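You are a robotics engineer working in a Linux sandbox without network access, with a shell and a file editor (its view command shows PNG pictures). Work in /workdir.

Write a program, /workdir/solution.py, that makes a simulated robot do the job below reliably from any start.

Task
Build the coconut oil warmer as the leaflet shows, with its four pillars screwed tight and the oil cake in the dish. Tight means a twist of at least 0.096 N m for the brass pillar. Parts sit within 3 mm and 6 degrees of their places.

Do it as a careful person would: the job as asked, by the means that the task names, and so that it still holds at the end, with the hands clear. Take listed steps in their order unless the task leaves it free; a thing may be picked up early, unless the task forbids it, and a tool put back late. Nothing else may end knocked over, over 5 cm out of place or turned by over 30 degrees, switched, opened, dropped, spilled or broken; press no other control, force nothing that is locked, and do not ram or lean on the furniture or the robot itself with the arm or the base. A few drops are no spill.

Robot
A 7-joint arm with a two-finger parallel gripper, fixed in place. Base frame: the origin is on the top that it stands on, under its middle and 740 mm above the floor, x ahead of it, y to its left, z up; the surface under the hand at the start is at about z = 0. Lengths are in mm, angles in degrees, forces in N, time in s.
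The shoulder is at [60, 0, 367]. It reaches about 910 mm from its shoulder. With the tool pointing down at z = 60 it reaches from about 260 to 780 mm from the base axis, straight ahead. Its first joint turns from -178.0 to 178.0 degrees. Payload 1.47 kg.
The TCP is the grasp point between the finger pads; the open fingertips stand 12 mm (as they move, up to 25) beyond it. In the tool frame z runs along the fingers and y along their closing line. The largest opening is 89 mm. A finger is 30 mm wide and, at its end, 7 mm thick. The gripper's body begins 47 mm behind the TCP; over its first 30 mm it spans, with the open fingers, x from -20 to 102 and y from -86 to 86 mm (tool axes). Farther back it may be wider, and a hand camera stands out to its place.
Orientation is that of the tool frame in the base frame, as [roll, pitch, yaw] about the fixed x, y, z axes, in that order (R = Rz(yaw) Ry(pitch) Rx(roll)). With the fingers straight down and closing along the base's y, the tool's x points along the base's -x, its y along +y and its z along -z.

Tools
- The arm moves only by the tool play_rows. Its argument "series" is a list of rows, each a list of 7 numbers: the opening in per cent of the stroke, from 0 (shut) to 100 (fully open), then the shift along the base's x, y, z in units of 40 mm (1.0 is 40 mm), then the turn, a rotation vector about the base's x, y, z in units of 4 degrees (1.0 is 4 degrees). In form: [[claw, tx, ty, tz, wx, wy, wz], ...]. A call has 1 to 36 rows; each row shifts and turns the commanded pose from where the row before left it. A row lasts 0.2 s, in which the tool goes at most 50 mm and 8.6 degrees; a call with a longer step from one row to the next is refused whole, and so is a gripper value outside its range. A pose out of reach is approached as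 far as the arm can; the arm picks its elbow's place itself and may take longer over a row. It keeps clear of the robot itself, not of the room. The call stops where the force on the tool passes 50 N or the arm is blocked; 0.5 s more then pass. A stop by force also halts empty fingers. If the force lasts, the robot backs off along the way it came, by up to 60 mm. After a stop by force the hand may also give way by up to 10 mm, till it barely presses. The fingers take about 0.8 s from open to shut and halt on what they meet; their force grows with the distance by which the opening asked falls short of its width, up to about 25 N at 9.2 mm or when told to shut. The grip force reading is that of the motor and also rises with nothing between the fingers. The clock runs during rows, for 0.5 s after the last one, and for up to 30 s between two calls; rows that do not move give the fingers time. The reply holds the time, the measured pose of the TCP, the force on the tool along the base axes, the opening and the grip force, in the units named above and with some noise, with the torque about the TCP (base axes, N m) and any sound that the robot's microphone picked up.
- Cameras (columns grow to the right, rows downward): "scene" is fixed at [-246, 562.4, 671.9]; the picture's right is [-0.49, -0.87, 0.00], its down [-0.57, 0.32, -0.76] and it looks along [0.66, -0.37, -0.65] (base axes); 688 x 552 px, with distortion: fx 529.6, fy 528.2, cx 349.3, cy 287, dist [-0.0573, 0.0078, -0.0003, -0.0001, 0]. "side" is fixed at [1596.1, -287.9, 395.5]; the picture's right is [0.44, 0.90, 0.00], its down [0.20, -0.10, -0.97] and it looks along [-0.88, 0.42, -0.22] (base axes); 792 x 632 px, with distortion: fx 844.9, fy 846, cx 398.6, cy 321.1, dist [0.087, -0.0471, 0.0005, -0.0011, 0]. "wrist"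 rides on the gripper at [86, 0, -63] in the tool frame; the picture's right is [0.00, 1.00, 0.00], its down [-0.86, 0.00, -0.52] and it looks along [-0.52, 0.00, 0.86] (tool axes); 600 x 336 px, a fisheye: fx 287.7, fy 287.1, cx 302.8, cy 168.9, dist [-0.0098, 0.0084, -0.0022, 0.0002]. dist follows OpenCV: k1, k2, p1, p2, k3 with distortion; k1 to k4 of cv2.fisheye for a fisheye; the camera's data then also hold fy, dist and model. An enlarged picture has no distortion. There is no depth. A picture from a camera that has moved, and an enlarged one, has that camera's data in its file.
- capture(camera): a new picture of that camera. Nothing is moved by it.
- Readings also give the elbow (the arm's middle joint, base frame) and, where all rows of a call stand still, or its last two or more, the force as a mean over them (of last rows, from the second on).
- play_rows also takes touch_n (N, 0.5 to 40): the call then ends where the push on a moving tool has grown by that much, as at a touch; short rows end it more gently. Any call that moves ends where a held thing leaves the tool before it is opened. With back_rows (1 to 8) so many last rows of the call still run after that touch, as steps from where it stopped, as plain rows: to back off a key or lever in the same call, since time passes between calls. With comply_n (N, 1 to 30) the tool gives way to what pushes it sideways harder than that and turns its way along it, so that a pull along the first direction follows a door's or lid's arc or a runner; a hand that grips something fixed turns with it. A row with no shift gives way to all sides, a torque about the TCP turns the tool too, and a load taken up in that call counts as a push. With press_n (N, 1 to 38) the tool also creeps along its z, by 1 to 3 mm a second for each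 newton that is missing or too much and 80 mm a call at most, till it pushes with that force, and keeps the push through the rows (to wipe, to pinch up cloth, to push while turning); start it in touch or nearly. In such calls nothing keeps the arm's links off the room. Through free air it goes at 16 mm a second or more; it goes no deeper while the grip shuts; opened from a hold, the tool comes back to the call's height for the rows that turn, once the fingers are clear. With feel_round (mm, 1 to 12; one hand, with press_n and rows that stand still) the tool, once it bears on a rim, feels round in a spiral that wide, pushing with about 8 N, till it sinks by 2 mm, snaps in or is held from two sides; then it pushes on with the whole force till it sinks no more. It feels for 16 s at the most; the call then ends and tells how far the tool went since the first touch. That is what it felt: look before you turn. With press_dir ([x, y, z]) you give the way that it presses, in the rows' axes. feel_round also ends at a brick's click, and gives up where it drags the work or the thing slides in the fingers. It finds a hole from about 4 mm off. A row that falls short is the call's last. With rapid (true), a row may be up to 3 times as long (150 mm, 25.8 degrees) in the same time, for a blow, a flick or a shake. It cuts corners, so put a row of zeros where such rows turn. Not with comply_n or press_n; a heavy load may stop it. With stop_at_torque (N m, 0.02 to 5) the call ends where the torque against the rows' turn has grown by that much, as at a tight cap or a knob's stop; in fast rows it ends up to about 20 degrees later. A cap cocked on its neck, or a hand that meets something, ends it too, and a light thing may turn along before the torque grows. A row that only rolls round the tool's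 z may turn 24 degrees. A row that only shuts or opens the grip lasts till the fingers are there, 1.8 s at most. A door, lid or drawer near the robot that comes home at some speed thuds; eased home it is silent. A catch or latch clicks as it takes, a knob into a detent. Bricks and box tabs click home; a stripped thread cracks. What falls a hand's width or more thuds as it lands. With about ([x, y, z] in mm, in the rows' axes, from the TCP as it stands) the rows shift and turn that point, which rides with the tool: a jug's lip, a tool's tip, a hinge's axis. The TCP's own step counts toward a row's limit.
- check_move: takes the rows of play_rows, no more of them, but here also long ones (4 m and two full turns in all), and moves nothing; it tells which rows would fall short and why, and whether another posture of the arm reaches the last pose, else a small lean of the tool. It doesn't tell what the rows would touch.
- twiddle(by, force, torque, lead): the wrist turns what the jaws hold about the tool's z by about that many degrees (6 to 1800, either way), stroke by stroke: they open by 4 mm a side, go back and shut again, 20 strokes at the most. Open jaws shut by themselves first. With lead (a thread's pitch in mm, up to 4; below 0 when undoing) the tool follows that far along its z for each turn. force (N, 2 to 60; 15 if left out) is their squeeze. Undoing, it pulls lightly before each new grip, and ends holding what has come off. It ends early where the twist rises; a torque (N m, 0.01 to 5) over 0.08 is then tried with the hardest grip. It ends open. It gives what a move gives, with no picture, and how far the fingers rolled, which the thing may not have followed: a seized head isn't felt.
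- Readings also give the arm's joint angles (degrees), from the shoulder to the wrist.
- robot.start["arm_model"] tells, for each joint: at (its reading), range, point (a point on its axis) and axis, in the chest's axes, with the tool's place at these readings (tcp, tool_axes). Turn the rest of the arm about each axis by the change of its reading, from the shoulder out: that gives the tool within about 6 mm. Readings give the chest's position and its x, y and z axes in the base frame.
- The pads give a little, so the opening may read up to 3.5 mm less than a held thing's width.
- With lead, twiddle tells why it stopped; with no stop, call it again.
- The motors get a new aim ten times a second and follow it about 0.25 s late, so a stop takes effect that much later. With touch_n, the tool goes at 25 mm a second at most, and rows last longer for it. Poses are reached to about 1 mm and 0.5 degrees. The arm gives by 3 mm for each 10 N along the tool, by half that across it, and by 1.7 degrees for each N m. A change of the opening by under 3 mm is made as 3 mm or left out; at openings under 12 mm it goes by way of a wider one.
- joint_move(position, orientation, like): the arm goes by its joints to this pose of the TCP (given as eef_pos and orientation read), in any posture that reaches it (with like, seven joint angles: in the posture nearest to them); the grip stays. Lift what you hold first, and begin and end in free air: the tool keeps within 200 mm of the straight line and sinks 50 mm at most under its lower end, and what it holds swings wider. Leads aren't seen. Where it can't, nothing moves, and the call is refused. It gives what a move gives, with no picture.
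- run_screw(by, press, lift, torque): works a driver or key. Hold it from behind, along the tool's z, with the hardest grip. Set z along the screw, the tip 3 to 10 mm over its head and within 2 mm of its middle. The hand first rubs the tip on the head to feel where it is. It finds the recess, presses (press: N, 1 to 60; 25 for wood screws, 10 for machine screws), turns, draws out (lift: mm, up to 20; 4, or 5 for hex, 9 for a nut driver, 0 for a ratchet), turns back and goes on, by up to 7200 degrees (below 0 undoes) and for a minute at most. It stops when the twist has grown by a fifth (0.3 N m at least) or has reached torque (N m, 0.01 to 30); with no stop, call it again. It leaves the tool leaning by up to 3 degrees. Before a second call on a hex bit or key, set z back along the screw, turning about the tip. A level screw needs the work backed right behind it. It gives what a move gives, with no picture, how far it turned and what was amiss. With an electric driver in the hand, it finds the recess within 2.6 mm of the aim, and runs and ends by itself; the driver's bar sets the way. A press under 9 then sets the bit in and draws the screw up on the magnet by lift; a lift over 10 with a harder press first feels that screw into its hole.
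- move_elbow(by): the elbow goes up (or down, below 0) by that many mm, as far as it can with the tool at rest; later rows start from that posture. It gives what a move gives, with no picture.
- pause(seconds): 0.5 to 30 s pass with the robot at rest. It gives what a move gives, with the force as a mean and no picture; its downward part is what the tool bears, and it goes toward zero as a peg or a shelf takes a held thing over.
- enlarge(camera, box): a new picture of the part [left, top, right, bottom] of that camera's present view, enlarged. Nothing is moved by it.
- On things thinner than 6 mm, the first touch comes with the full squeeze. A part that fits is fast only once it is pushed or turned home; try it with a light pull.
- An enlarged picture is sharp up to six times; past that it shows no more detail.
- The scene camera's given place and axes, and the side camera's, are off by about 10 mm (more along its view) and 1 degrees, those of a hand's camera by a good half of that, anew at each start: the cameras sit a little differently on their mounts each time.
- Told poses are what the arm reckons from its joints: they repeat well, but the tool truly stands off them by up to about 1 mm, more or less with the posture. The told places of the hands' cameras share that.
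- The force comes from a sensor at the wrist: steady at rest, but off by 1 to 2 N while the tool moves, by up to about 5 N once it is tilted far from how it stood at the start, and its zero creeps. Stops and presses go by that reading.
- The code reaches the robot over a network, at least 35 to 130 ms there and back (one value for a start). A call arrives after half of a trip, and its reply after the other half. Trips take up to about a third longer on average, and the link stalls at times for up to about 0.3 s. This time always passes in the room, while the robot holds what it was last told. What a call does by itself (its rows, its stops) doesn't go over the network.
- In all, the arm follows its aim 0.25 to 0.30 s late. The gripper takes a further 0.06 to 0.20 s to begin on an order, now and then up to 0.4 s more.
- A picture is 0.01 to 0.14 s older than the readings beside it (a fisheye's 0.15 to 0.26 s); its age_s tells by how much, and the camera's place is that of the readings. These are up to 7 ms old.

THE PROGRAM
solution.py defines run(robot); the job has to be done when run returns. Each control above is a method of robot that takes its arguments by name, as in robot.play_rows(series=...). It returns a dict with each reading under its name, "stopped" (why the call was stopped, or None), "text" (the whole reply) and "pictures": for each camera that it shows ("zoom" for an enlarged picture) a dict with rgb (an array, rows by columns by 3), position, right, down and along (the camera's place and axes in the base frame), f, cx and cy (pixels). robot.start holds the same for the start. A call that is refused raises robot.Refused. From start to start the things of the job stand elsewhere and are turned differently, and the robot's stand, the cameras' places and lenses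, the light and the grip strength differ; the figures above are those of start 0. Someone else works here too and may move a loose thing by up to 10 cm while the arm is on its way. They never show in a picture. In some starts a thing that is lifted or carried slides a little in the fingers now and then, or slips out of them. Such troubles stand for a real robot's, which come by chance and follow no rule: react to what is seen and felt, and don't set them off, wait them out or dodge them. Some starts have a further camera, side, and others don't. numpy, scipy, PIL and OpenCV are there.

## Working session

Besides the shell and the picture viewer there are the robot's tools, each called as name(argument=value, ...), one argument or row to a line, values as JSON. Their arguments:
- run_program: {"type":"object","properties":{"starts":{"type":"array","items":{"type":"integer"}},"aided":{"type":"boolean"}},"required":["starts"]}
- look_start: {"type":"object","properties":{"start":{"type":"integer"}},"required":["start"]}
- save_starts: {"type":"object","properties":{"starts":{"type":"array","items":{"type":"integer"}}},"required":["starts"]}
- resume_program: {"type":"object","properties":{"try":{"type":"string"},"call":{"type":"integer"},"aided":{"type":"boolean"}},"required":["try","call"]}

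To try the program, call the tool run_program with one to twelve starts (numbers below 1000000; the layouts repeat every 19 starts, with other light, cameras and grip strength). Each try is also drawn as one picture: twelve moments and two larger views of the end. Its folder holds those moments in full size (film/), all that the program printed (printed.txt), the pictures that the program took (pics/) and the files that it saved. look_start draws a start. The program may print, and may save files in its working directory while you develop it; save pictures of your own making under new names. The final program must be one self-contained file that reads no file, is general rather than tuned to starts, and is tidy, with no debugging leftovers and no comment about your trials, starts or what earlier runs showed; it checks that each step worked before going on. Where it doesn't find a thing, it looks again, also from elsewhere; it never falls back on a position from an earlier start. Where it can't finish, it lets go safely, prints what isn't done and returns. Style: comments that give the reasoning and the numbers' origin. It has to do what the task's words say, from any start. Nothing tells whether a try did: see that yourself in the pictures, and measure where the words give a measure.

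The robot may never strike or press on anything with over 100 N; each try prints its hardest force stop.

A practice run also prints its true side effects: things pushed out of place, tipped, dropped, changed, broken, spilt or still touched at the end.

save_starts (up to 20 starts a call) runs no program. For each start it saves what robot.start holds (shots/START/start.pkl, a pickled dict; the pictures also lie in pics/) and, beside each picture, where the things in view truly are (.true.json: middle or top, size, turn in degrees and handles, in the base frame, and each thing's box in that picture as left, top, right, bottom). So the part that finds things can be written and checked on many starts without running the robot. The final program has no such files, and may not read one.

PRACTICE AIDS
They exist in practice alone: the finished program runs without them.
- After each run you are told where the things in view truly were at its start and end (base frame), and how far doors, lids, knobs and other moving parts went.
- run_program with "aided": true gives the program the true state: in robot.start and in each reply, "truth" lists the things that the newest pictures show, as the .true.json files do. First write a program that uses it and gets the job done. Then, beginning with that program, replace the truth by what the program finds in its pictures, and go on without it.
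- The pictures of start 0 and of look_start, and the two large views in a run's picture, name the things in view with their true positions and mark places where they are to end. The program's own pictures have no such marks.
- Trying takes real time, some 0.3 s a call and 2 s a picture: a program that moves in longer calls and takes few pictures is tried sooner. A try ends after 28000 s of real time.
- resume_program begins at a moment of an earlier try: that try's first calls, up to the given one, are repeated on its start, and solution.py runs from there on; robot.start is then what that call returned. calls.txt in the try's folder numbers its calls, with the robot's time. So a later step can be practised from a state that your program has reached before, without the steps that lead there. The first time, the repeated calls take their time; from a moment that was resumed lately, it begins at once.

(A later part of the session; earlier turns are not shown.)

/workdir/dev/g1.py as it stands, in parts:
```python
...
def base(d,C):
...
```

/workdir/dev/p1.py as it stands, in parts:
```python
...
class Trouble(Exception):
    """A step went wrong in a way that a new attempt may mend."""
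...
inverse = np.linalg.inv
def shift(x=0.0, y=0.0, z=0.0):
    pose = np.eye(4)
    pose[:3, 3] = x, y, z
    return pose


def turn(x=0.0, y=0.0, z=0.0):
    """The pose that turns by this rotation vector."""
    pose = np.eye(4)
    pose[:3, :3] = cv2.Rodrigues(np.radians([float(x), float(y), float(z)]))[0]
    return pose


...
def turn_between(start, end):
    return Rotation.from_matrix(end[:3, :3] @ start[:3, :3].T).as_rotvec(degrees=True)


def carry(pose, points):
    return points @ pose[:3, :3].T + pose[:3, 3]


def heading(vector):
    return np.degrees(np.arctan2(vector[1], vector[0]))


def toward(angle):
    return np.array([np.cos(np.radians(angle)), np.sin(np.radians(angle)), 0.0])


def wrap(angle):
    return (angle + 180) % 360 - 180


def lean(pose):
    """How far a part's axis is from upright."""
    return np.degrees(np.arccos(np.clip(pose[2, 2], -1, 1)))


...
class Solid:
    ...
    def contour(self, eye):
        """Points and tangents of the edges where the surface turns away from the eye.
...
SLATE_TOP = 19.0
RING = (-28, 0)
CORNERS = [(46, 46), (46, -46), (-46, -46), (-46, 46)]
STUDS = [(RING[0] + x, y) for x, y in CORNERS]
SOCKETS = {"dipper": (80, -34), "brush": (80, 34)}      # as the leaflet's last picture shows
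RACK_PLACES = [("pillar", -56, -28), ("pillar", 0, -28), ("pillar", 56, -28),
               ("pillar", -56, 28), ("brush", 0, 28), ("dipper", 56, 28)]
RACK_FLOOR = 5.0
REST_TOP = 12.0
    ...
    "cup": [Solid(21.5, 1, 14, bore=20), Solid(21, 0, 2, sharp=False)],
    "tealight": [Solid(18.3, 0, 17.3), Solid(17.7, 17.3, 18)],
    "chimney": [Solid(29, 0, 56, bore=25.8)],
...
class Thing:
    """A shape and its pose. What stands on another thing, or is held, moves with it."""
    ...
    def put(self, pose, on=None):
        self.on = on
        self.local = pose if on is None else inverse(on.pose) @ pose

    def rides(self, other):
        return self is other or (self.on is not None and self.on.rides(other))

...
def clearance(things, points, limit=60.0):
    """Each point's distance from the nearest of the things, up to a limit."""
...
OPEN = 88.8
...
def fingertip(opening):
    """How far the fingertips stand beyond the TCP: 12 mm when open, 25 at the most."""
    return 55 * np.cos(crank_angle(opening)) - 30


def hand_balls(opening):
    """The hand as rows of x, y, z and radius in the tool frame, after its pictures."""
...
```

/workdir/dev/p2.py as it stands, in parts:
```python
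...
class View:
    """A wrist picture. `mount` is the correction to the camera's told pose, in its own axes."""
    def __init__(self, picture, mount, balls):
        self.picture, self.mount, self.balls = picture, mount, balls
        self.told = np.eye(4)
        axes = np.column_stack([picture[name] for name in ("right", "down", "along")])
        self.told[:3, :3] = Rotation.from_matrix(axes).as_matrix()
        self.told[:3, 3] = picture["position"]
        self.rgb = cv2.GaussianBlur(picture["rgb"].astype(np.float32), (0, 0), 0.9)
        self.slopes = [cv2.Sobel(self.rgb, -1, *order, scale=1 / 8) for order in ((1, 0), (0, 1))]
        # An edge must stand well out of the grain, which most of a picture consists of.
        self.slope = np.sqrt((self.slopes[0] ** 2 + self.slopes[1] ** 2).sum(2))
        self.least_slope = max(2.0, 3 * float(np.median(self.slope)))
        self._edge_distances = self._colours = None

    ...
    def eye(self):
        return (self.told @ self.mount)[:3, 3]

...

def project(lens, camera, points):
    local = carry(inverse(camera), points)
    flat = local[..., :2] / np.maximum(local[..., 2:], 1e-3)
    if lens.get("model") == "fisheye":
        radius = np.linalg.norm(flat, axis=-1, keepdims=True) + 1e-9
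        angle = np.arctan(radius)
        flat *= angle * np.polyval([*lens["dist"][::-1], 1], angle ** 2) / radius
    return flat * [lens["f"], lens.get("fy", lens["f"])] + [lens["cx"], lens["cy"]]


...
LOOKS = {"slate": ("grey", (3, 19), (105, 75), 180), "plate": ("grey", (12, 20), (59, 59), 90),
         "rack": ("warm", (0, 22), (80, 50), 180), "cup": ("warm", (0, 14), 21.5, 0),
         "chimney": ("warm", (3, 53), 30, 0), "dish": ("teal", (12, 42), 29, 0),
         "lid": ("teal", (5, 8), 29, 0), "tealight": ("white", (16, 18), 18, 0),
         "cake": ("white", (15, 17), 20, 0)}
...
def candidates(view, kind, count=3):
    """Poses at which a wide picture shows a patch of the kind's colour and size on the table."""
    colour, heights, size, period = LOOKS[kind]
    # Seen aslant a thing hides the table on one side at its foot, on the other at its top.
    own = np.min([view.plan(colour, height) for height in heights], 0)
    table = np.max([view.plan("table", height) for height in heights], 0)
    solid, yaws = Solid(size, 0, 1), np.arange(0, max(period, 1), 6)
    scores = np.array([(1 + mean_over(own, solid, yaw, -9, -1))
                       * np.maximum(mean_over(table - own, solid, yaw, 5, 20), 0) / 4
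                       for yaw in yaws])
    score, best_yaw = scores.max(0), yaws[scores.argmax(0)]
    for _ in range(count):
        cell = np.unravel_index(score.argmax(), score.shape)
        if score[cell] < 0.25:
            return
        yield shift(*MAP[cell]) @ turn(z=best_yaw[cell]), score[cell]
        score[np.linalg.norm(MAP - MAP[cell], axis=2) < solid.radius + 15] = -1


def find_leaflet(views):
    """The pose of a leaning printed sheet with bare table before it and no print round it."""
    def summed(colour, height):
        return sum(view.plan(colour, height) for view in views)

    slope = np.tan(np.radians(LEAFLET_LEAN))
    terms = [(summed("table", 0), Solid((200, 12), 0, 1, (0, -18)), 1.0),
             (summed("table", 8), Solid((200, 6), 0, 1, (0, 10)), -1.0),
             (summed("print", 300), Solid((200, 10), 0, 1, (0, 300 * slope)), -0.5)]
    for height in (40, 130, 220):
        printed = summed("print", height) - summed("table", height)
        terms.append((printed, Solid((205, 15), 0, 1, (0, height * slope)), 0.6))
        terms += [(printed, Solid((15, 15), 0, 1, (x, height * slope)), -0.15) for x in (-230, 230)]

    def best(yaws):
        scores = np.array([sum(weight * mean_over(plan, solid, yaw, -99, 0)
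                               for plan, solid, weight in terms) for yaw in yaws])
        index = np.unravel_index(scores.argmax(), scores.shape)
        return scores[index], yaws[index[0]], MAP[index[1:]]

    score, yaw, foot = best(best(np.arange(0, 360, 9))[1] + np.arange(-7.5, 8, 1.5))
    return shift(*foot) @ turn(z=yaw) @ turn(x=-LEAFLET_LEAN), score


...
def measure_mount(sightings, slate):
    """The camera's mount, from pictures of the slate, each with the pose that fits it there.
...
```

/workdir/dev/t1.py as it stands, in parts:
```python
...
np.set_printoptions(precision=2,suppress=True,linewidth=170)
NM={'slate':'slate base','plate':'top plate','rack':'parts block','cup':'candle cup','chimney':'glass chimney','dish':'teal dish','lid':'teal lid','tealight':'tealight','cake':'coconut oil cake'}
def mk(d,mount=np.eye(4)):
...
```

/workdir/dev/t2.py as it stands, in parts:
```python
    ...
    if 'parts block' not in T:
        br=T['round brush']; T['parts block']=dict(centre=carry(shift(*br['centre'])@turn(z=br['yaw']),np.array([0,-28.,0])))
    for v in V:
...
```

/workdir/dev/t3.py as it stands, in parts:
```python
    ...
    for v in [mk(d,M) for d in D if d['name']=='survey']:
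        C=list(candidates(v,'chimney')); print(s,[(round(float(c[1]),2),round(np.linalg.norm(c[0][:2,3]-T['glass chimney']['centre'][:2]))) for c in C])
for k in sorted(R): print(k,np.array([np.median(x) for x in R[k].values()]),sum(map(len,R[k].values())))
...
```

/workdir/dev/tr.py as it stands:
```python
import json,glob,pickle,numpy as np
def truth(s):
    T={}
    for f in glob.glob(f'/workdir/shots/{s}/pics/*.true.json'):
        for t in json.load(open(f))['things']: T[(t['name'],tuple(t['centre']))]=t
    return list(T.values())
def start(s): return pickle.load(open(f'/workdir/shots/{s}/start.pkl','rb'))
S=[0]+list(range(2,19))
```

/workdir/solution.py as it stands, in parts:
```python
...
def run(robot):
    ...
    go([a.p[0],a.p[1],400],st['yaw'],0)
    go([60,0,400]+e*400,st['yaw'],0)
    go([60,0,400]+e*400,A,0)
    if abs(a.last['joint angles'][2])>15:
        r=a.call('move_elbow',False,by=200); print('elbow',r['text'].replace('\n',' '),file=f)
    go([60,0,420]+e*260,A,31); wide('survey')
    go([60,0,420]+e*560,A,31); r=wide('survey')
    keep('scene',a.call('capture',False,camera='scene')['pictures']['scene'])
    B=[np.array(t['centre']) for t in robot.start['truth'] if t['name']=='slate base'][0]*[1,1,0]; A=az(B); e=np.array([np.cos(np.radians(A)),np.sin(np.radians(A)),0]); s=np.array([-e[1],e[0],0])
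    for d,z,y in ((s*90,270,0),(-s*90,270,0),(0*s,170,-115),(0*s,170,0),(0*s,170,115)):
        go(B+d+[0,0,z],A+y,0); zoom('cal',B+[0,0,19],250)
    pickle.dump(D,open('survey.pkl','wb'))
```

View /workdir/v/a.png

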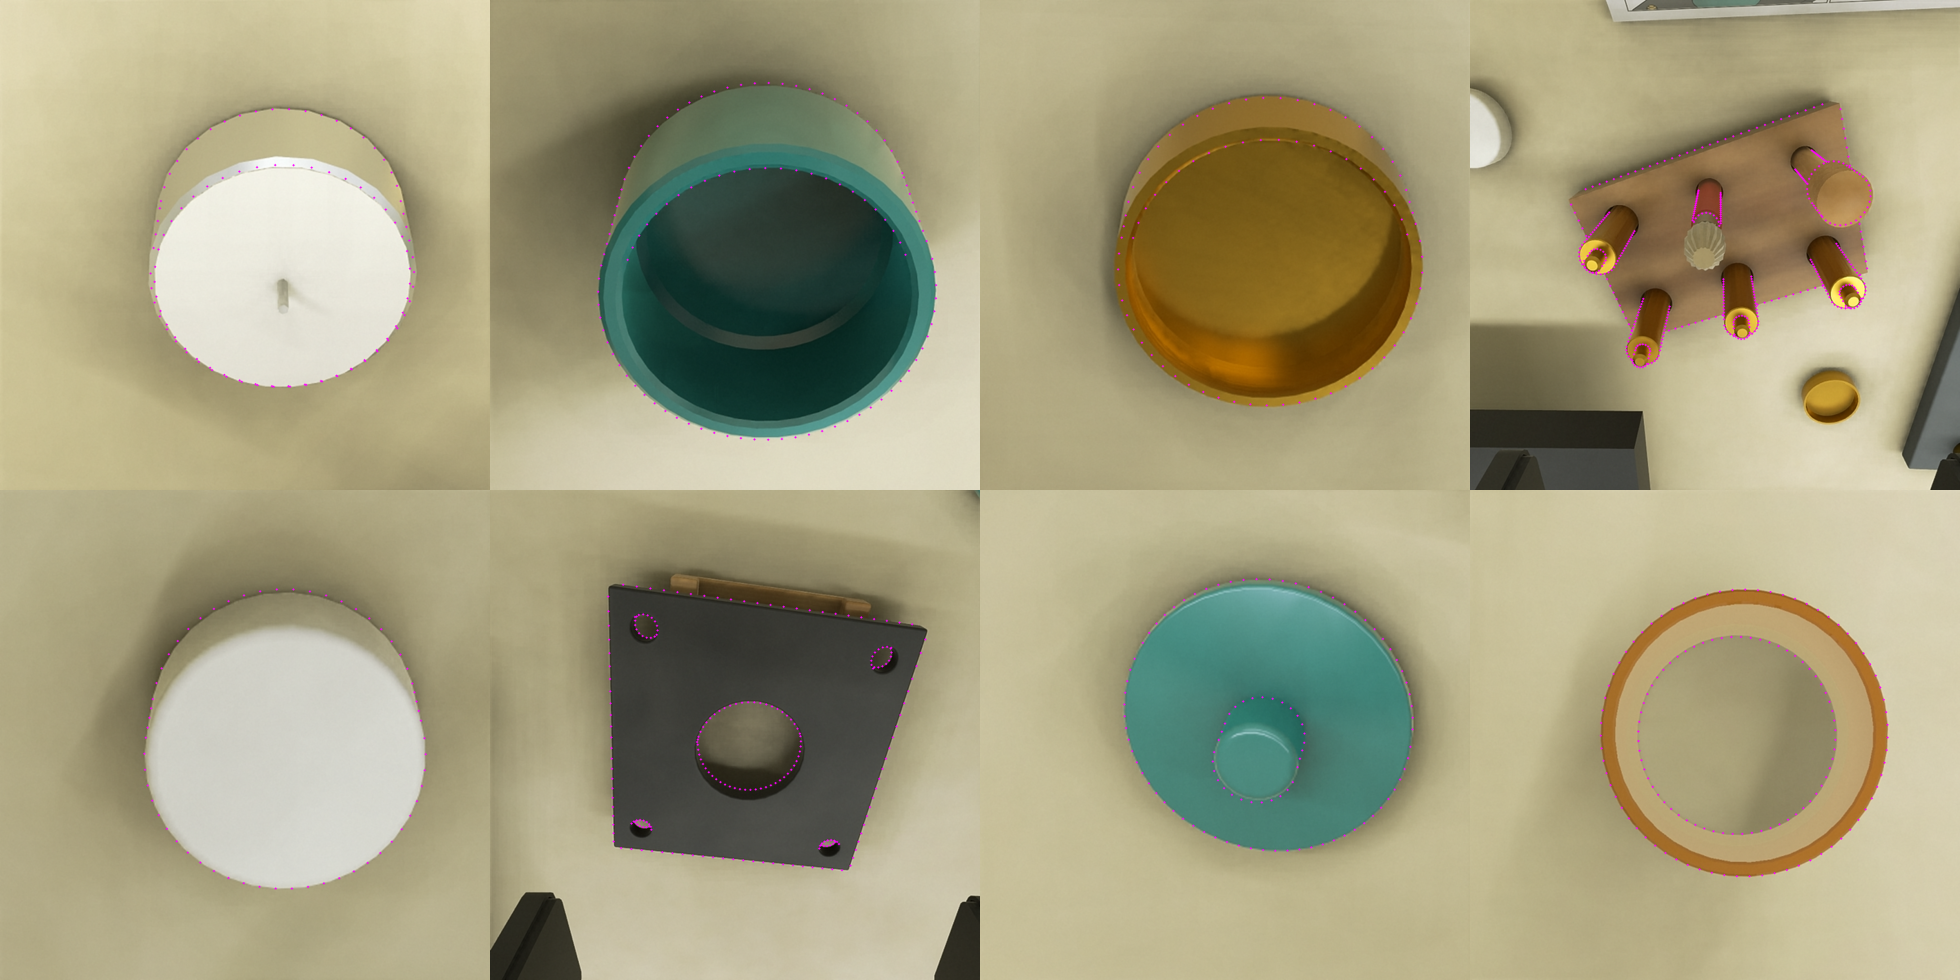

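```bash
cd /workdir/dev; sed -i 's/ @ turn(z=best_yaw\[cell\]), score\[cell\]/ @ turn(z=best_yaw[cell])/; s/score\[cell\] < 0.25/score[cell] < 0.33/; s/turn(x=-LEAFLET_LEAN), score/turn(x=-LEAFLET_LEAN)/' p2.py
cat > p3.py <<'E'

# ------------------------------------------------------------------------------ the arm

SHOULDER = np.array([60.0, 0.0, 367.0])
UPPER_ARM, FOREARM = 297.7, 351.2       # from the arm model: shoulder to elbow to wrist


def tool_turn(yaw, tilt=0.0):
    """Fingers down and camera toward `yaw`; a tilt leans the fingers that way too."""
    return turn(z=yaw) @ turn(y=-tilt) @ turn(x=180)


def polar(pose):
    """A tool pose as radius, azimuth and height, yaw from that azimuth, and two tilts."""
    azimuth = heading(pose[:3, 3] - SHOULDER)
    roll, pitch, yaw = Rotation.from_matrix((pose @ turn(x=180))[:3, :3]).as_euler("xyz", True)
    radius = np.linalg.norm(pose[:2, 3] - SHOULDER[:2])
    return np.array([radius, azimuth, pose[2, 3], wrap(yaw - azimuth), -pitch, roll])


def from_polar(radius, azimuth, height, yaw=0.0, tilt=0.0, roll=0.0):
    place = SHOULDER * [1, 1, 0] + radius * toward(azimuth) + [0, 0, height]
    return shift(*place) @ tool_turn(azimuth + yaw, tilt) @ turn(x=roll)


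def forearm(pose):
    """Elbow and wrist for a tool pose with the elbow up, or None if that is out of reach.

    The wrist lies 247 mm behind the TCP and 76 mm in toward the shoulder. It can be 135
    to 649 mm from the shoulder, and the last joint turns 175 degrees either way.
    """
    _, azimuth, _, yaw, _, _ = polar(pose)
    along, outward = pose[:3, 2], toward(azimuth)
    aside = outward - (outward @ along) * along
    wrist = pose[:3, 3] - 247 * along - 76 * aside / np.linalg.norm(aside)
    span = np.linalg.norm(wrist - SHOULDER)
    if not 155 < span < 643 or (wrist - SHOULDER) @ outward < 140 or abs(yaw) > 162:
        return None
    line = (wrist - SHOULDER) / span
    up = np.array([0, 0, 1]) - line[2] * line
    run = (UPPER_ARM ** 2 - FOREARM ** 2 + span ** 2) / (2 * span)
    return SHOULDER + run * line + np.sqrt(UPPER_ARM ** 2 - run ** 2) * up / np.linalg.norm(up), wrist


def blend(start, end, share):
    pose = turn(*share * turn_between(start, end)) @ start
    pose[:3, 3] = start[:3, 3] + share * (end[:3, 3] - start[:3, 3])
    return pose


def routes(start, end):
    """Ways from one tool pose to another: up, across and down, the lowest first.

    Across, the tool follows the chord but keeps off the base. If that won't do, it swings
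    through the middle of its reach, where it can turn and tilt freely.
    """
    a, b = polar(start), polar(end)
    share = np.linspace(0, 1, 25)
    bulge = 4 * share * (1 - share)
    for rise, pull in itertools.product(range(0, 400, 30), (0, 0.6, 1)):
        steps = a + (b - a) * share[:, None]
        steps[:, 3:] = a[3:] + (b - a)[3:] * (share * share * (3 - 2 * share))[:, None]
        chord = steps[:, 0] * (1 - bulge * (1 - np.cos(np.radians(b[1] - a[1]) / 2)))
        steps[:, 0] = np.maximum(chord, np.minimum(steps[:, 0], 280))
        steps[:, 0] += pull * np.sqrt(bulge) * (430 - steps[:, 0])
        steps[:, 2] = max(a[2], b[2]) + rise
        across = [from_polar(*step) for step in steps]
        yield ([blend(start, across[0], s) for s in np.arange(0, 1, 0.125)] + across
               + [blend(across[-1], end, s) for s in np.arange(0.125, 1.01, 0.125)])


class Arm:
    """Moves the arm through poses and takes its pictures."""

    def __init__(self, robot):
        self.robot, self.hand = robot, Thing("hand")
        self._read(robot.start)
        self.aim, self.claw, self.mount = self.pose, 100.0, np.eye(4)
        self.lens = robot.start["pictures"]["wrist"]
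        self.camera = inverse(self.pose) @ told_pose(self.lens)

    @property
    def pose(self):
        return self.hand.pose

    @property
    def opening(self):
        return self.reading["width"]

    def _read(self, reading):
        self.reading, pose = reading, shift(*reading["eef_pos"])
        pose[:3, :3] = Rotation.from_euler("xyz", reading["orientation"], degrees=True).as_matrix()
        self.hand.put(pose)
        return reading

    def act(self, control, **arguments):
        """Runs a control that leaves the tool where it sees fit."""
        reply = self._read(getattr(self.robot, control)(**arguments))
        self.aim = self.pose
        return reply

    def _rows(self, poses):
        return [[self.claw, *((b[:3, 3] - a[:3, 3]) / 40).tolist(), *(turn_between(a, b) / 4).tolist()]
                for a, b in zip(poses, poses[1:])]

    def reaches(self, poses):
        series = self._rows([self.aim] + poses)
        return "every row is in reach" in self.robot.check_move(series=series)["text"]

    def follow(self, path, step=40.0, **guard):
        """Goes along a path, `step` mm a row and gently at its ends. Returns why it stopped, if so."""
        path = [self.aim] + path
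        lengths = np.cumsum([0] + [1e-6 + max(np.linalg.norm(b[:3, 3] - a[:3, 3]) / step,
                                              np.linalg.norm(turn_between(a, b)) / 8)
                                   for a, b in zip(path, path[1:])])
        paces = np.ones(int(lengths[-1]) + 1)
        if step > 10:
            paces = np.r_[0.3, 0.7, paces[1:], 0.6, 0.3, 0.1] if lengths[-1] > 0.2 else paces
        marks = np.interp(np.cumsum(paces) / paces.sum() * lengths[-1], lengths, range(len(path)))
        legs = np.minimum(marks.astype(int), len(path) - 2)
        rows = self._rows([self.aim] + [blend(path[i], path[i + 1], mark - i)
                                        for i, mark in zip(legs, marks)])
        for first in range(0, len(rows), 36):
            stopped = self.act("play_rows", series=rows[first:first + 36], **guard)["stopped"]
            if stopped:
                return stopped
        # The joints stick by some tenths of a mm, so only half of what is left is a lasting error.
        miss = np.linalg.norm(self.pose[:3, 3] - path[-1][:3, 3])
        if miss < 2:
            self.aim = blend(path[-1], self.pose, 0.5)
        return "fell short" if miss > 5 else None

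    def go(self, path, step=40.0, **guard):
        stopped = self.follow(path, step, **guard)
        if stopped:
            raise Trouble(f"a move was stopped: {stopped}")

    def settle(self, pose, points):
        """Goes to a pose nearby till these points of the tool frame are within 0.35 mm, seen from above."""
        for _ in range(4):
            self.go([pose])
            if np.abs(carry(self.pose, points) - carry(pose, points))[:, :2].max() < 0.35:
                break

    def grip(self, opening):
        """Opens the fingers so wide, or shuts them with all their force if told 0."""
        claw = float(np.clip(100 * opening / OPEN, 0, 100))
        if claw != self.claw:
            self.claw = claw
            self._read(self.robot.play_rows(series=[[claw, 0, 0, 0, 0, 0, 0]]))

    def rest(self):
        """Waits till a picture, which is up to 0.26 s old, shows the arm standing still."""
        self._read(self.robot.pause(seconds=0.5))

    def _view(self, picture):
        self.hand.put(told_pose(picture) @ inverse(self.camera))
        balls = hand_balls(self.opening)
        balls[:, :3] = carry(self.pose, balls[:, :3])
        return View(picture, self.mount, balls)

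    def wide_view(self):
        return self._view(self.robot.capture(camera="wrist")["pictures"]["wrist"])

    def close_up(self, thing, margin):
        """An enlarged picture of a thing's place and so many mm round it."""
        ring = [(thing.radius + margin) * toward(angle) + [0, 0, z]
                for angle in range(0, 360, 30) for z in (0, thing.height)]
        camera = self.pose @ self.camera @ self.mount
        pixels = project(self.lens, camera, carry(thing.pose, np.array(ring)))
        # Beyond 45 degrees from its axis an enlarged picture would be stretched out of use.
        low, high = np.clip([pixels.min(0), pixels.max(0)], [70, 0], [530, 336])
        if (high - low).min() < 15:
            raise Trouble(f"the {thing.kind} is out of the camera's view")
        reply = self.robot.enlarge(camera="wrist", box=[*low.tolist(), *high.tolist()])
        return self._view(reply["pictures"]["zoom"])

E
python3 - <<'E'
s=open('p2.py').read()
s=s.replace('''        self.told = np.eye(4)
        axes = np.column_stack([picture[name] for name in ("right", "down", "along")])
        self.told[:3, :3] = Rotation.from_matrix(axes).as_matrix()
        self.told[:3, 3] = picture["position"]
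''','''        self.told = told_pose(picture)
''').replace('''def project(lens, camera''','''def told_pose(picture):
    pose = shift(*picture["position"])
    axes = np.column_stack([picture[name] for name in ("right", "down", "along")])
    pose[:3, :3] = Rotation.from_matrix(axes).as_matrix()
    return pose


def project(lens, camera''')
open('p2.py','w').write(s)
E
cat > p4.py <<'E'

# ------------------------------------------------------------------------------ the job

# How each part is gripped: its width there, and the fingertips' height over its underside.
# Low parts are held high, so that the fingers stay over the rims that they go into. The
# plate is wider than the hand opens, so one finger goes into its middle hole.
GRIPS = {"pillar": (18, 56), "cup": (43.4, 6.5), "tealight": (36.6, 10.5), "chimney": (58, 34),
         "plate": (41.6, -3), "dish": (58, 22), "cake": (40, 9), "lid": (16, 16.5),
         "dipper": (20, 88), "brush": (16, 96)}
PLATE_GRIP_OFFSET = 38.2
HOVER = 70.0            # from so far back along the fingers a part is in mid-picture
SURE = 0.65             # right fits bear out 0.75 or more of their edges, wrong ones under 0.6
TIGHT = 0.16            # N m: well over the 0.096 asked, to allow for the sensor's error
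ATTEMPTS = 6


class Seat:
    """Where a part belongs on its host, how deep it sinks into its fit there, and how far
    above that it may be let go where the fingers can't follow."""

    def __init__(self, host, place, depth, fall=0):
        self.host, self.local, self.depth, self.fall = host, shift(*place), depth, fall

    @property
    def pose(self):
        return self.local if self.host is None else self.host.pose @ self.local


def grasp_pose(part, yaw, tilt):
    """The tool pose that grips a part; the tilt is about the closing line, so the pads lie flat."""
    width, tips = GRIPS[part.kind]
    plate = part.kind == "plate"
    # A tilted finger has a low corner. Gripping near it keeps it off the table.
    corner = np.clip((7 if plate else 30) * np.sin(np.radians(tilt)), -10, 10)
    return (part.pose @ shift(z=tips) @ tool_turn(yaw, tilt)
            @ shift(corner, PLATE_GRIP_OFFSET * plate, -fingertip(width)))


def awkwardness(pose):
    """A cost for tilting, above all sideways, and for turning the last joint far."""
    _, _, _, yaw, tilt, roll = polar(pose)
    return abs(tilt) * (1 + abs(np.sin(np.radians(yaw)))) + 2 * abs(roll) + abs(yaw) / 40


class Job:
    def __init__(self, robot):
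        self.robot, self.arm = robot, Arm(robot)
        self.named = {kind: Thing(kind) for kind in [*LOOKS, "leaflet", "rest"]}
        self.named["stand"] = Thing("stand", np.eye(4))
        racked = [Thing(kind, shift(x, y, RACK_FLOOR), self.named["rack"]) for kind, x, y in RACK_PLACES]
        self.pillars = racked[:4]
        self.named.update((thing.kind, thing) for thing in racked[4:])
        self.things = [*self.named.values(), *self.pillars]
        self.slate = self.named["slate"]
        self.on_table = []
        # The scene camera is aimed at the middle of the work, well clear of the walls.
        scene = robot.start["pictures"]["scene"]
        place, along = np.array(scene["position"]), np.array(scene["along"])
        self.middle = heading(place - along * place[2] / along[2] - SHOULDER)

    # ---- what is where

    def known(self, but=None):
        return [thing for thing in self.things
                if thing.pose is not None and not (but and thing.rides(but))]

    def riders(self, thing):
        return [other for other in self.things if other is not thing and other.rides(thing)]

    @property
    def held(self):
        return next((thing for thing in self.things if thing.on is self.arm.hand), None)

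    def fit(self, view, thing, reach, pivot=None):
        return match(view, thing, self.riders(thing), self.known(but=thing), reach, pivot)

    def sight(self, thing, margin=12.0):
        """Corrects a standing thing's place from a close-up. False, and no change, if it isn't there."""
        before = thing.local
        view = self.arm.close_up(thing, margin + 4)
        spin = 5 * (not np.isscalar(thing.solids[0].size))
        if self.fit(view, thing, [margin, margin, 0, 0, 0, spin]) > SURE:
            return True
        thing.local = before
        return False

    def lookouts(self, near=None):
        """Poses with the camera looking straight down from 0.5 m: over a place, then all round."""
        places = [(260, self.middle), (560, self.middle)]
        if near is not None:
            radius, azimuth = polar(shift(*near))[:2]
            places.insert(0, (np.clip(radius - 100, 230, 600), azimuth))
        places += [(radius, self.middle + aside) for aside in (25, -25, 50, -50) for radius in (230, 520)]
        return [from_polar(radius, azimuth, 420, tilt=31) for radius, azimuth in places]

    def identify(self, pose, kind):
        """Takes a close-up of a patch and gives its place to the missing thing that fits it best."""
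        colour, heights, _, period = LOOKS[kind]
        pose = shift(z=REST_TOP * (kind == "plate")) @ pose
        view, trials = self.arm.close_up(Thing(kind, pose), 20), []
        rivals = [kind] if period else [k for k, look in LOOKS.items() if look[::3] == (colour, 0)]
        for rival, spin in itertools.product(rivals, (0, 180) if period == 180 else (0,)):
            trial = Thing(rival, pose @ turn(z=spin))
            riders = [Thing(rider.kind, inverse(stand_in) @ place, trial)
                      for rider, stand_in, place in self.riding(self.named[rival])]
            others = self.known(but=self.named[rival])
            support = match(view, trial, riders, others, [16, 16, 0, 0, 0, 7 * bool(period)])
            if np.array_equal(self.arm.mount, np.eye(4)):
                support = match(view, trial, riders, others, [3, 3, 14, 2, 2, 1])
            trials.append((support, rival, trial.pose))
        support, winner, pose = max(trials, key=lambda trial: trial[0])
        if support > SURE and self.named[winner].pose is None:
            self.named[winner].put(pose)
            self.on_table.append(pose[:3, 3] * [1, 1, 0])

    def riding(self, thing):
        before, thing.local = thing.local, np.eye(4)
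        riders = [(rider, thing.pose, rider.pose) for rider in self.riders(thing)]
        thing.local = before
        return riders

    def spot(self, view, kinds):
        """Looks in a wide picture, and closer where it seems so, for things that are missing."""
        for kind in kinds:
            for pose in candidates(view, kind) if self.named[kind].pose is None else ():
                sightline = np.linspace(pose[:3, 3] + [0, 0, 10], view.eye, 60)
                if self.named[kind].pose is None and clearance(self.known(), sightline).min() > 0:
                    try:
                        self.identify(pose, kind)
                    except Trouble:
                        continue

    def search(self, kinds, near=None):
        for lookout in self.lookouts(near):
            if all(self.named[kind].pose is not None for kind in kinds):
                return
            try:
                self.travel(lookout, OPEN)
            except Trouble:
                continue
            self.spot(self.arm.wide_view(), kinds)
        missing = [kind for kind in kinds if self.named[kind].pose is None]
        if missing:
            raise Trouble(f"the {missing[0]} is nowhere to be seen")

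    def find_again(self, thing):
        near, thing.local = thing.pose[:3, 3], None
        self.search([thing.kind], near)

    # ---- keeping clear

    def room(self, poses, opening, but=None, load=None):
        """The least gap at each tool pose between the hand, with its load, and anything else."""
        balls = hand_balls(opening)
        if load is not None:
            rim = np.vstack([points for solid in load.solids
                             for points, _ in solid.contour(np.array([0, 0, -1e3]))])[::3]
            rim = np.vstack([rim * [1, 1, 0], rim])
            balls = np.vstack([balls, np.column_stack([carry(load.local, rim), np.zeros(len(rim))])])
        centres = np.array([carry(pose, balls[:, :3]) for pose in poses])
        things = [thing for thing in self.known(but=self.arm.hand) if thing is not but]
        gaps = np.minimum(clearance(things, centres, 80.0), self.wall_gap(centres)) - balls[:, 3]
        return gaps.min(1), (centres[..., 2] - balls[:, 3]).min(1)

    def wall_gap(self, points):
        """The leaflet stands with its back to the wall, which is 290 mm or more behind its foot."""
        leaflet = self.named["leaflet"].pose
        if leaflet is None:
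            return np.inf
        return 280 - (points - leaflet[:3, 3]) @ toward(heading(leaflet[:, 0]) + 90)

    def arm_fits(self, pose):
        links = forearm(pose)
        leaflet = [self.named["leaflet"]] * (self.named["leaflet"].pose is not None)
        return links is not None and clearance(leaflet, np.linspace(*links, 8), 80.0).min() > 65

    def travel(self, goal, opening):
        """Takes the lowest clear route to a pose, and comes to rest there."""
        arm, load = self.arm, self.held
        width = arm.opening if load else max(opening, arm.opening)
        wanted = min(22, np.min(self.room([arm.aim, goal], width, load=load)) - 1)
        for path in routes(arm.aim, goal):
            if (all(self.arm_fits(pose) for pose in path[2:-2])
                    and np.min(self.room(path, width, load=load)) >= wanted
                    and arm.reaches(path)):
                if load is None:
                    arm.claw = 100 * opening / OPEN
                arm.go(path, 32.0 if load else 45.0)
                return arm.rest()
        raise Trouble("no clear route")

    def best(self, options):
        """Of (cost, tool poses, choice), the cheapest that the arm itself says it can reach."""
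        for _, poses, choice in sorted(options, key=lambda option: option[0])[:12]:
            way = [from_polar(*step) for step in np.linspace(polar(self.arm.aim), polar(poses[0]), 6)]
            easy = [from_polar(450, *polar(pose)[1:]) for pose in way]
            if self.arm.reaches(easy + poses):
                return choice
        return None

    # ---- getting ready

    def unfold(self):
        """Rises over the leaflet, goes to the middle and takes a plain elbow-up posture there."""
        arm = self.arm
        start = polar(arm.pose)
        start[3] = -arm.reading["joint angles"][6] + wrap(start[3] + arm.reading["joint angles"][6])
        high = np.r_[start[:2], 400, start[3:]]
        arm.follow([from_polar(*high)])
        arm.follow([from_polar(*step) for step in np.linspace(high, [400, self.middle, 400, 0, 0, 0], 20)])
        goal = from_polar(400, self.middle, 400)
        arm.act("joint_move", position=goal[:3, 3].tolist(), like=[self.middle, -10, 0, 105, 0, 85, 0],
                orientation=Rotation.from_matrix(goal[:3, :3]).as_euler("xyz", True).tolist())

    def calibrate(self):
        """Measures the camera's mount, which is off by up to 12 mm and a degree, on the slate.

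        Turning the hand on the spot shows where the camera is about the tool's axis;
        two views from aside show how it is turned.
        """
        arm, slate = self.arm, self.slate
        for _ in range(3):
            self.search(["slate"])
            radius, azimuth = polar(slate.pose)[:2]
            aside, views = np.degrees(80 / radius), []
            for swing, height, yaw in ((aside, 300, 0), (-aside, 300, 0),
                                       (0, 170, 0), (0, 170, -115), (0, 170, 115)):
                self.travel(from_polar(radius, azimuth + swing, height, yaw), OPEN)
                views.append(arm.close_up(slate, 10))
            for _ in range(2):
                flat = shift(*slate.pose[:2, 3]) @ turn(z=heading(slate.pose[:, 0]))
                sightings, supports = [], []
                for view in views:
                    slate.put(flat)
                    self.fit(view, slate, [24, 24, 0, 0, 0, 4])
                    supports.append(self.fit(view, slate, [3, 3, 14, 2, 2, 1]))
                    sightings.append((view, slate.pose))
                mount, miss = measure_mount(sightings, slate)
                for view in views:
                    view.mount = mount
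            if miss < 0.5 and min(supports) > SURE:
                arm.mount = mount
                return
            slate.put(None)
        raise Trouble("the camera's mount can't be measured")

    def survey(self):
        views = []
        for lookout in self.lookouts()[:2]:
            self.travel(lookout, OPEN)
            views.append(self.arm.wide_view())
            self.spot(views[-1], LOOKS)
        self.named["leaflet"].put(find_leaflet(views))
        self.search(LOOKS)

    # ---- taking a part

    def choose_grasp(self, part):
        """Yaw, tilt and opening: as upright as the reach allows, with room round the hand."""
        width, options = GRIPS[part.kind][0], []
        yaws = range(0, 360, 90 if part.kind == "plate" else 10)
        tilts = (0, 5, 10, 15, 20, 25, 30, 35, 40, 45, 50, -5, -10, -15, -20, -25, -30)
        for yaw, tilt in itertools.product(yaws, tilts):
            grasp = grasp_pose(part, yaw, tilt)
            poses = [grasp @ shift(z=-back) for back in (HOVER, 45, 25, 10, 0)]
            lifted = shift(z=30) @ grasp
            cost = awkwardness(grasp)
            if options and cost > min(option[0] for option in options) + 30:
                continue
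            if all(self.arm_fits(pose) for pose in (poses[0], grasp, lifted)):
                for gap in (8, 4):
                    gaps, floor = self.room(poses + [lifted], width + 2 * gap, but=part)
                    if gaps.min() > 2.5 and floor.min() > 1.5:
                        cost += 2 * max(0, 12 - gaps.min()) + 8 - gap
                        options.append((cost, poses + [lifted], (yaw, tilt, width + 2 * gap)))
                        break
        choice = self.best(options)
        if choice is None:
            raise Trouble(f"the hand has no way to the {part.kind}")
        return choice

    def pick(self, part):
        arm = self.arm
        root = part if part.on is None else part.on
        for _ in range(4):
            self.search([root.kind])
            yaw, tilt, opening = self.choose_grasp(part)
            expected = part.pose
            self.travel(grasp_pose(part, yaw, tilt) @ shift(z=-HOVER), opening)
            if not self.sight(root):
                self.find_again(root)
            elif np.linalg.norm(part.pose[:3, 3] - expected[:3, 3]) < 5:
                break
        else:
            raise Trouble(f"the {part.kind} keeps moving")
        grasp = grasp_pose(part, yaw, tilt)
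        arm.go([grasp @ shift(z=-HOVER)])
        arm.go([grasp], 5.0, touch_n=6)
        arm.settle(grasp, np.zeros((1, 3)))
        arm.grip(0)
        if abs(arm.opening - GRIPS[part.kind][0]) > (7 if part.kind == "plate" else 3.6):
            raise Trouble(f"the fingers closed to {arm.opening} mm on the {part.kind}")
        if part.kind == "plate":
            self.named["rest"].put(shift(z=-REST_TOP) @ part.pose)
        # The fingers have centred the part between them.
        arm.rest()
        centre = PLATE_GRIP_OFFSET + (GRIPS["plate"][0] - arm.opening) / 2 if part.kind == "plate" else 0
        local = inverse(arm.pose) @ part.pose
        across = carry(local, np.array([0, 0, GRIPS[part.kind][1]]))[1]
        part.on, part.local = arm.hand, shift(y=-centre - across) @ local
        self.check_hold(part)
        arm.go([shift(z=30) @ arm.aim], 6.0)

    def check_hold(self, part):
        """Sees how a part lies in the fingers, where it may have slid or swung."""
        arm = self.arm
        view, before = arm.close_up(part, 10), part.local
        pivot = arm.pose @ shift(z=fingertip(arm.opening) - 8)
        self.fit(view, part, [4, 1, 4, 1.5, 4, part.kind == "plate"], pivot)
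        part.local = before

    # ---- seating a part

    def hand_at(self, part, seat, spin, fall):
        return shift(z=fall) @ seat.pose @ turn(z=spin) @ inverse(part.local)

    def choose_seating(self, part, seat):
        """The part's turn about its axis, and how far it is to fall, for which the hand has room."""
        options = []
        for spin in range(0, 360, 90 if part.kind == "plate" else 10):
            if part.kind != "plate":
                spin -= heading(inverse(part.local)[:, 0])
            for fall in np.arange(0, seat.fall + 1, 1.0):
                goal = self.hand_at(part, seat, spin, fall)
                poses = [shift(z=up) @ goal for up in (HOVER, 45, 25, 10, 0)] + [goal @ shift(z=-30)]
                if not all(self.arm_fits(pose) for pose in poses[::4]):
                    break
                gaps, floor = self.room(poses, self.arm.opening + 9)
                if min(gaps.min(), floor.min(), self.room([goal], self.arm.opening)[0][0]) > 0.7:
                    cost = awkwardness(goal) + 3 * fall + 2 * max(0, 12 - gaps[:4].min())
                    options.append((cost, poses, (spin, fall)))
                    break
        return self.best(options)

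    def lower(self, part, seat, spin, fall):
        """Lowers a part into its seat by touch. False if it came to rest higher."""
        arm = self.arm
        goal = self.hand_at(part, seat, spin, fall)
        feet = [(*corner, 0) for corner in CORNERS] if part.kind == "plate" else [(0, 0, 0)]
        above = max(seat.depth - fall, 0) + 3
        arm.go([shift(z=arm.pose[2, 3] - goal[2, 3]) @ goal])
        arm.go([shift(z=above + 8) @ goal], 15.0)
        arm.go([shift(z=above) @ goal], 3.0, touch_n=5)
        arm.settle(shift(z=above) @ goal, carry(part.local, np.array(feet, float)))
        arm.follow([shift(z=-1.0 * (fall == 0)) @ goal], 1.5, touch_n=4)
        return arm.pose[2, 3] - goal[2, 3] < 2

    def let_go(self, part, host):
        arm = self.arm
        part.put(part.pose, host)
        arm.grip(arm.opening + 9)

    def withdraw(self):
        self.arm.go([self.arm.pose @ shift(z=-25)], 6.0)
        self.arm.go([self.arm.aim @ shift(z=25 - HOVER)], 20.0)
        self.arm.rest()

    def place(self, part, seat):
        arm = self.arm
        for _ in range(4):
            choice = self.choose_seating(part, seat)
            if choice is None:
                return False
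            self.travel(shift(z=HOVER) @ self.hand_at(part, seat, *choice), arm.opening)
            self.check_hold(part)
            if seat.host is not None:
                if not self.sight(self.slate):
                    self.find_again(self.slate)
                    continue
                if seat.host is not self.slate:
                    self.sight(seat.host, 3)
            if self.lower(part, seat, *choice):
                self.let_go(part, seat.host)
                part.put(seat.pose @ turn(z=choice[0]), seat.host)
                return True
            arm.go([shift(z=25) @ arm.pose], 6.0)
        raise Trouble(f"the {part.kind} won't go into its place")

    def free_spot(self):
        """A bare place on the table, between two where things have lain, and in easy reach."""
        spots = np.array([a + share * (b - a) for a, b in itertools.combinations(self.on_table, 2)
                          for share in np.linspace(0, 1, 9)])
        gaps = np.min([clearance(self.known(but=self.arm.hand), spots + [0, 0, z], 110.0)
                       for z in (10, 80)], 0)
        radii = np.linalg.norm((spots - SHOULDER)[:, :2], axis=1)
        return Seat(None, spots[np.argmax(gaps - 2 * np.maximum(np.abs(radii - 480) - 130, 0))], 0)

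    def screw_down(self, pillar, stud):
        arm = self.arm
        options = []
        for yaw in range(0, 360, 30):
            grasp = grasp_pose(pillar, yaw, 0)
            if self.arm_fits(grasp):
                options.append((awkwardness(grasp), yaw))
        grasp = grasp_pose(pillar, min(options)[1], 0)
        self.withdraw()
        self.travel(grasp @ shift(z=-HOVER), 34)
        self.sight(self.slate)
        grasp = grasp_pose(pillar, min(options)[1], 0)
        arm.go([grasp @ shift(z=-HOVER)])
        arm.go([grasp], 5.0, touch_n=6)
        arm.settle(grasp, np.zeros((1, 3)))
        for _ in range(5):
            reply = arm.act("twiddle", by=1800, force=15, torque=TIGHT, lead=1)
            arm.claw = 100 * arm.opening / OPEN
            if "rose to the torque" in reply["text"]:
                pillar.put(self.slate.pose @ shift(*stud, SLATE_TOP), self.slate)
                return
        raise Trouble("a pillar doesn't get tight")

    def mount_part(self, part, seat):
        for _ in range(ATTEMPTS):
            self.pick(part)
            if self.place(part, seat):
                break
            if not self.place(part, self.free_spot()):
                raise Trouble("no place to put it down")
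            self.withdraw()
        if part.kind == "pillar":
            self.screw_down(part, seat.local[:2, 3])
        self.withdraw()
        if not self.sight(self.slate) or not self.sight(part, 4):
            print("not seen in place:", part.kind)

    def steps(self):
        """The leaflet's steps in their order, each as a part and its seat."""
        slate, named = self.slate, self.named
        steps = [(pillar, Seat(slate, (*stud, 23.5), 6.5)) for pillar, stud in zip(self.pillars, STUDS)]
        steps += [(named["cup"], Seat(slate, (*RING, SLATE_TOP), 5)),
                  (named["tealight"], Seat(named["cup"], (0, 0, 1.5), 12.5, fall=8)),
                  (named["chimney"], Seat(slate, (*RING, SLATE_TOP), 20)),
                  (named["plate"], Seat(slate, (*RING, SLATE_TOP + 78), 11)),
                  (named["dish"], Seat(named["plate"], (0, 0, -2), 10)),
                  (named["cake"], Seat(named["dish"], (0, 0, 14), 28, fall=25)),
                  (named["lid"], Seat(named["dish"], (0, 0, 37), 5))]
        return steps + [(named[kind], Seat(slate, (*at, 22), 24)) for kind, at in SOCKETS.items()]

    def build(self):
        self.unfold()
        self.calibrate()
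        self.survey()
        for part, seat in self.steps():
            self.mount_part(part, seat)


def run(robot):
    Job(robot).build()
E
cat > tail.py <<'E'


# ======== practice only
import pickle, traceback
np.set_printoptions(precision=2,suppress=True,linewidth=200)
_LOG=open('log.txt','w'); _D=[]; _J=[None]; _N=[0]
def log(*a):
    print(f"{_J[0].arm.reading['t']:6.1f}" if _J[0] else '',*a,file=_LOG,flush=True)
class Spy:
    def __init__(s,r): s.r=r; s.start=r.start; s.Refused=r.Refused
    def __getattr__(s,n):
        def f(**k):
            r=getattr(s.r,n)(**k); _N[0]+=1
            if n in('twiddle','joint_move') or r.get('stopped') or (n=='check_move' and 'every row is in reach' not in r['text']) or 'sound' in r['text'] or 'feel_round' in k:
                log(f'   #{_N[0]}',n,{a:b for a,b in k.items() if a!='series'},' | '.join(l for l in r['text'].split('\n') if not l.startswith(('chest','elbow','t:','gripper_f')))[:520])
            return r
        return f
_match=match
def match(view,thing,riders,others,reach,pivot=None):
    p0=thing.pose; s=_match(view,thing,riders,others,reach,pivot); p1=thing.pose
    F=p0 if pivot is None else pivot; F=np.eye(4) if pivot is None else F
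    if not hasattr(view,'id'): view.id=_N[0]; _D.append(dict(id=view.id,pic=view.picture,mount=view.mount,balls=view.balls,fits=[],hand=_J[0].arm.pose,width=_J[0].arm.opening))
    held=thing.on is _J[0].arm.hand
    [d for d in _D if d['id']==view.id][0]['fits'].append(dict(kind=thing.kind,p0=p0,p1=p1,s=s,held=held,reach=list(reach),pivot=pivot,riders=[(r.kind,r.pose) for r in riders],others=[(r.kind,r.pose) for r in others]))
    log(f"   #{view.id} fit {thing.kind}{' HELD' if held else ''} {s:.2f} d",(p1[:3,3]-p0[:3,3])@F[:3,:3],'rot',turn_between(p0,p1)@F[:3,:3],'at',p1[:3,3].round(1))
    return s
def _wrap(cls,name,after=None):
    f=getattr(cls,name)
    def g(self,*a,**k):
        t=time.time()
        try: r=f(self,*a,**k)
        except Trouble as e:
            log(f'#{_N[0]}',name,'TROUBLE',e); raise
        log(f'#{_N[0]}',name,*[x.kind for x in a if isinstance(x,Thing)],'->',r if not isinstance(r,Seat) else r.pose[:3,3],after(self,*a) if after else '',f'({time.time()-t:.0f}s)'); return r
    setattr(cls,name,g)
_st=lambda s,*a:f"{polar(s.arm.pose).round(0)} w{s.arm.opening} q{np.round(s.arm.reading['joint angles']).astype(int)}"
for n in 'choose_grasp choose_seating free_spot mount_part find_again'.split(): _wrap(Job,n)
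for n in 'unfold pick place'.split(): _wrap(Job,n,_st)
_wrap(Job,'lower',lambda s,part,seat,spin,fall:f"off {part.pose[:3,3]-seat.pose[:3,3]} lean {lean(part.pose):.1f} F {s.arm.reading['wrist_force']}")
_wrap(Job,'calibrate',lambda s:f"{s.arm.mount[:3,3]} {turn_between(np.eye(4),s.arm.mount)}")
_wrap(Job,'survey',lambda s:{k:(*t.pose[:2,3].round().astype(int).tolist(),round(heading(t.pose[:,0]))) for k,t in s.named.items() if t.pose is not None})
_init=Job.__init__
def _i(self,robot): _init(self,robot); _J[0]=self
Job.__init__=_i
_run=run
def run(robot):
    t=time.time()
    try: _run(Spy(robot))
    except Exception: traceback.print_exc(limit=-3); log(traceback.format_exc())
    finally:
        for d in _D: d['pic']={**d['pic'],'rgb':cv2.imencode('.jpg',d['pic']['rgb'],[1,97,cv2.IMWRITE_JPEG_SAMPLING_FACTOR,cv2.IMWRITE_JPEG_SAMPLING_FACTOR_444])[1]}
        pickle.dump(_D,open('fits.pkl','wb')); print('sim',_J[0].arm.reading['t'],'real',round(time.time()-t))
E
cat > mk.sh <<'E'
cd /workdir/dev; cat p1.py p2.py p3.py p4.py > final.py; if [ "$1" = final ]; then cp final.py ../solution.py; else cat final.py tail.py $1 > ../solution.py; fi; python3 -c "exec(open('final.py').read())"
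E
cat > t5.py <<'E'
exec(open('final.py').read())
from tr import *
np.set_printoptions(precision=0,suppress=True,linewidth=170)
NM={'slate':'slate base','plate':'top plate','cup':'candle cup','chimney':'glass chimney','dish':'teal dish','lid':'teal lid','tealight':'tealight','cake':'coconut oil cake'}
class R:
    def __init__(s,d): s.start=d
    def check_move(s,series): return {'text':'every row is in reach'}
import sys
for s in S:
    T={t['name']:t for t in truth(s)}; J=Job(R(start(s))); P=lambda t:shift(*t['centre'][:2])@turn(z=t['yaw'])
    for k,n in NM.items():
        if n in T: J.named[k].put(shift(z=12*(k=='plate'))@P(T[n])); J.on_table.append(P(T[n])[:3,3])
    J.named['rack'].put(P(T['round brush'])@shift(y=-28))
    if 'leaflet' in T: J.named['leaflet'].put(P(T['leaflet'])@shift(y=-96.5)@turn(x=-30))
    o=f'{s}:'; t0=time.time()
    for part,seat in J.steps():
        if part.pose is None: o+=f' {part.kind}?'; part.put(seat.pose,seat.host); continue
        try: yaw,tilt,op=J.choose_grasp(part)
        except Trouble: o+=f' {part.kind} NOGRASP r={polar(part.pose)[0]:.0f}'; part.put(seat.pose,seat.host); continue
        g=grasp_pose(part,yaw,tilt); gap=J.room([g],op,but=part)[0][0]; J.arm.hand.put(g); J.arm.aim=g; part.put(part.pose,J.arm.hand); J.arm.reading={**J.arm.reading,'width':GRIPS[part.kind][0]}
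        c=J.choose_seating(part,seat)
        o+=f" {part.kind[:3]}" +(f"(t{tilt},y{polar(g)[3]:.0f})" if tilt else '')+(f'g{gap:.0f}' if gap<9 else '')+('' if op-GRIPS[part.kind][0]>15 else 'n')+('RELAY' if c is None else f'f{c[1]:.0f}' if c[1] else '')
        if c is None:
            sp=J.free_spot(); o+=f"{clearance(J.known(but=J.arm.hand),sp.pose[None,:3,3]+[0,0,10],200.)[0]:.0f}"+('!' if J.choose_seating(part,sp) is None else '')
        part.put(seat.pose if part.kind!='pillar' else shift(z=-4.5)@seat.pose,seat.host)
    print(o,f'{time.time()-t0:.0f}s',flush=True)
E
sh mk.sh && python3 t5.py
```

```text
0: pil pil pil pil cup teaf3 chi(t40,y-0) pla dis(t-5,y1) cakf20 lid(t20,y0) dip bru 8s
2: pil(t5,y-1) pil pil pil cup teaf3 chi pla(t-15,y-6) dis(t30,y2) cakf20 lid dip bru 8s
3: pil pil pil pil cup teaf3 chi pla dis cak(t25,y-3)f22 lid(t-25,y1) dip bru 8s
4: pil(t-10,y11) pil(t-5,y23) pil pil cup teaf3 chi(t10,y0) pla dis cakf20 lid dip bru 8s
5: pil pil pil pil cup tea(t30,y1)f5 chi pla(t25,y5) dis(t-20,y2) cakf20 lid dip bru 8s
6: pil pil pil pil cup tea(t15,y4)f5 chi(t35,y-0) pla dis(t-25,y-2) cak(t-15,y-0)f22 lid(t20,y-2) dip bru 7s
7: pil(t-10,y2) pil pil pil(t-5,y7) cup teaf3 chi(t10,y-1) pla dis(t-25,y-6) cakf20 lid dip bru 8s
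8: pil(t10,y-3) pil pil pil(t10,y1) cup tea(t-10,y4)f5 chi pla dis cakf20 lid dip bru 8s
9: pil pil pil pil cup teaf3 chi pla(t-5,y22) dis cakf20 lid dip bru 9s
10: pil(t15,y0) pil pil pil(t10,y4) cup teaf3 chi pla dis cakf20 lid dip bru 8s
11: pil(t15,y3) pil pil pil(t10,y-3) cup teaf3 chi pla dis cakf20 lid dip bru 8s
12: pil(t20,y-2) pil(t5,y37) pil pil(t15,y2) cup teaf3 chi pla dis(t30,y4) cakf20 lid dip bru(t5,y1) 7s
13: pil(t5,y-2) pil pil pil cup teaf3 chi pla dis cak(t15,y1)f22 lid dip bru 9s
14: pil(t5,y-1) pil pil pil cup teaf3 chi pla dis cakf20 lid dip bru 8s
15: pil(t15,y-2) pil(t5,y37) pil pil(t15,y2) cup teaf3 chi pla dis(t10,y1) cakf20 lid dip bru 7s
16: pil(t5,y-3) pil pil pil cup teaf3 chi pla dis(t5,y4) cakf20 lid(t-25,y0) dip bru 8s
17: pil pil pil pil cup teaf3 chi pla(t-10,y52) dis cak(t20,y-2)f21 lid dip bru 9s
18: pil(t10,y1) pil pil pil(t10,y-5) cup teaf3 chi pla dis(t40,y5) cakf20 lid dip bru 8s
```

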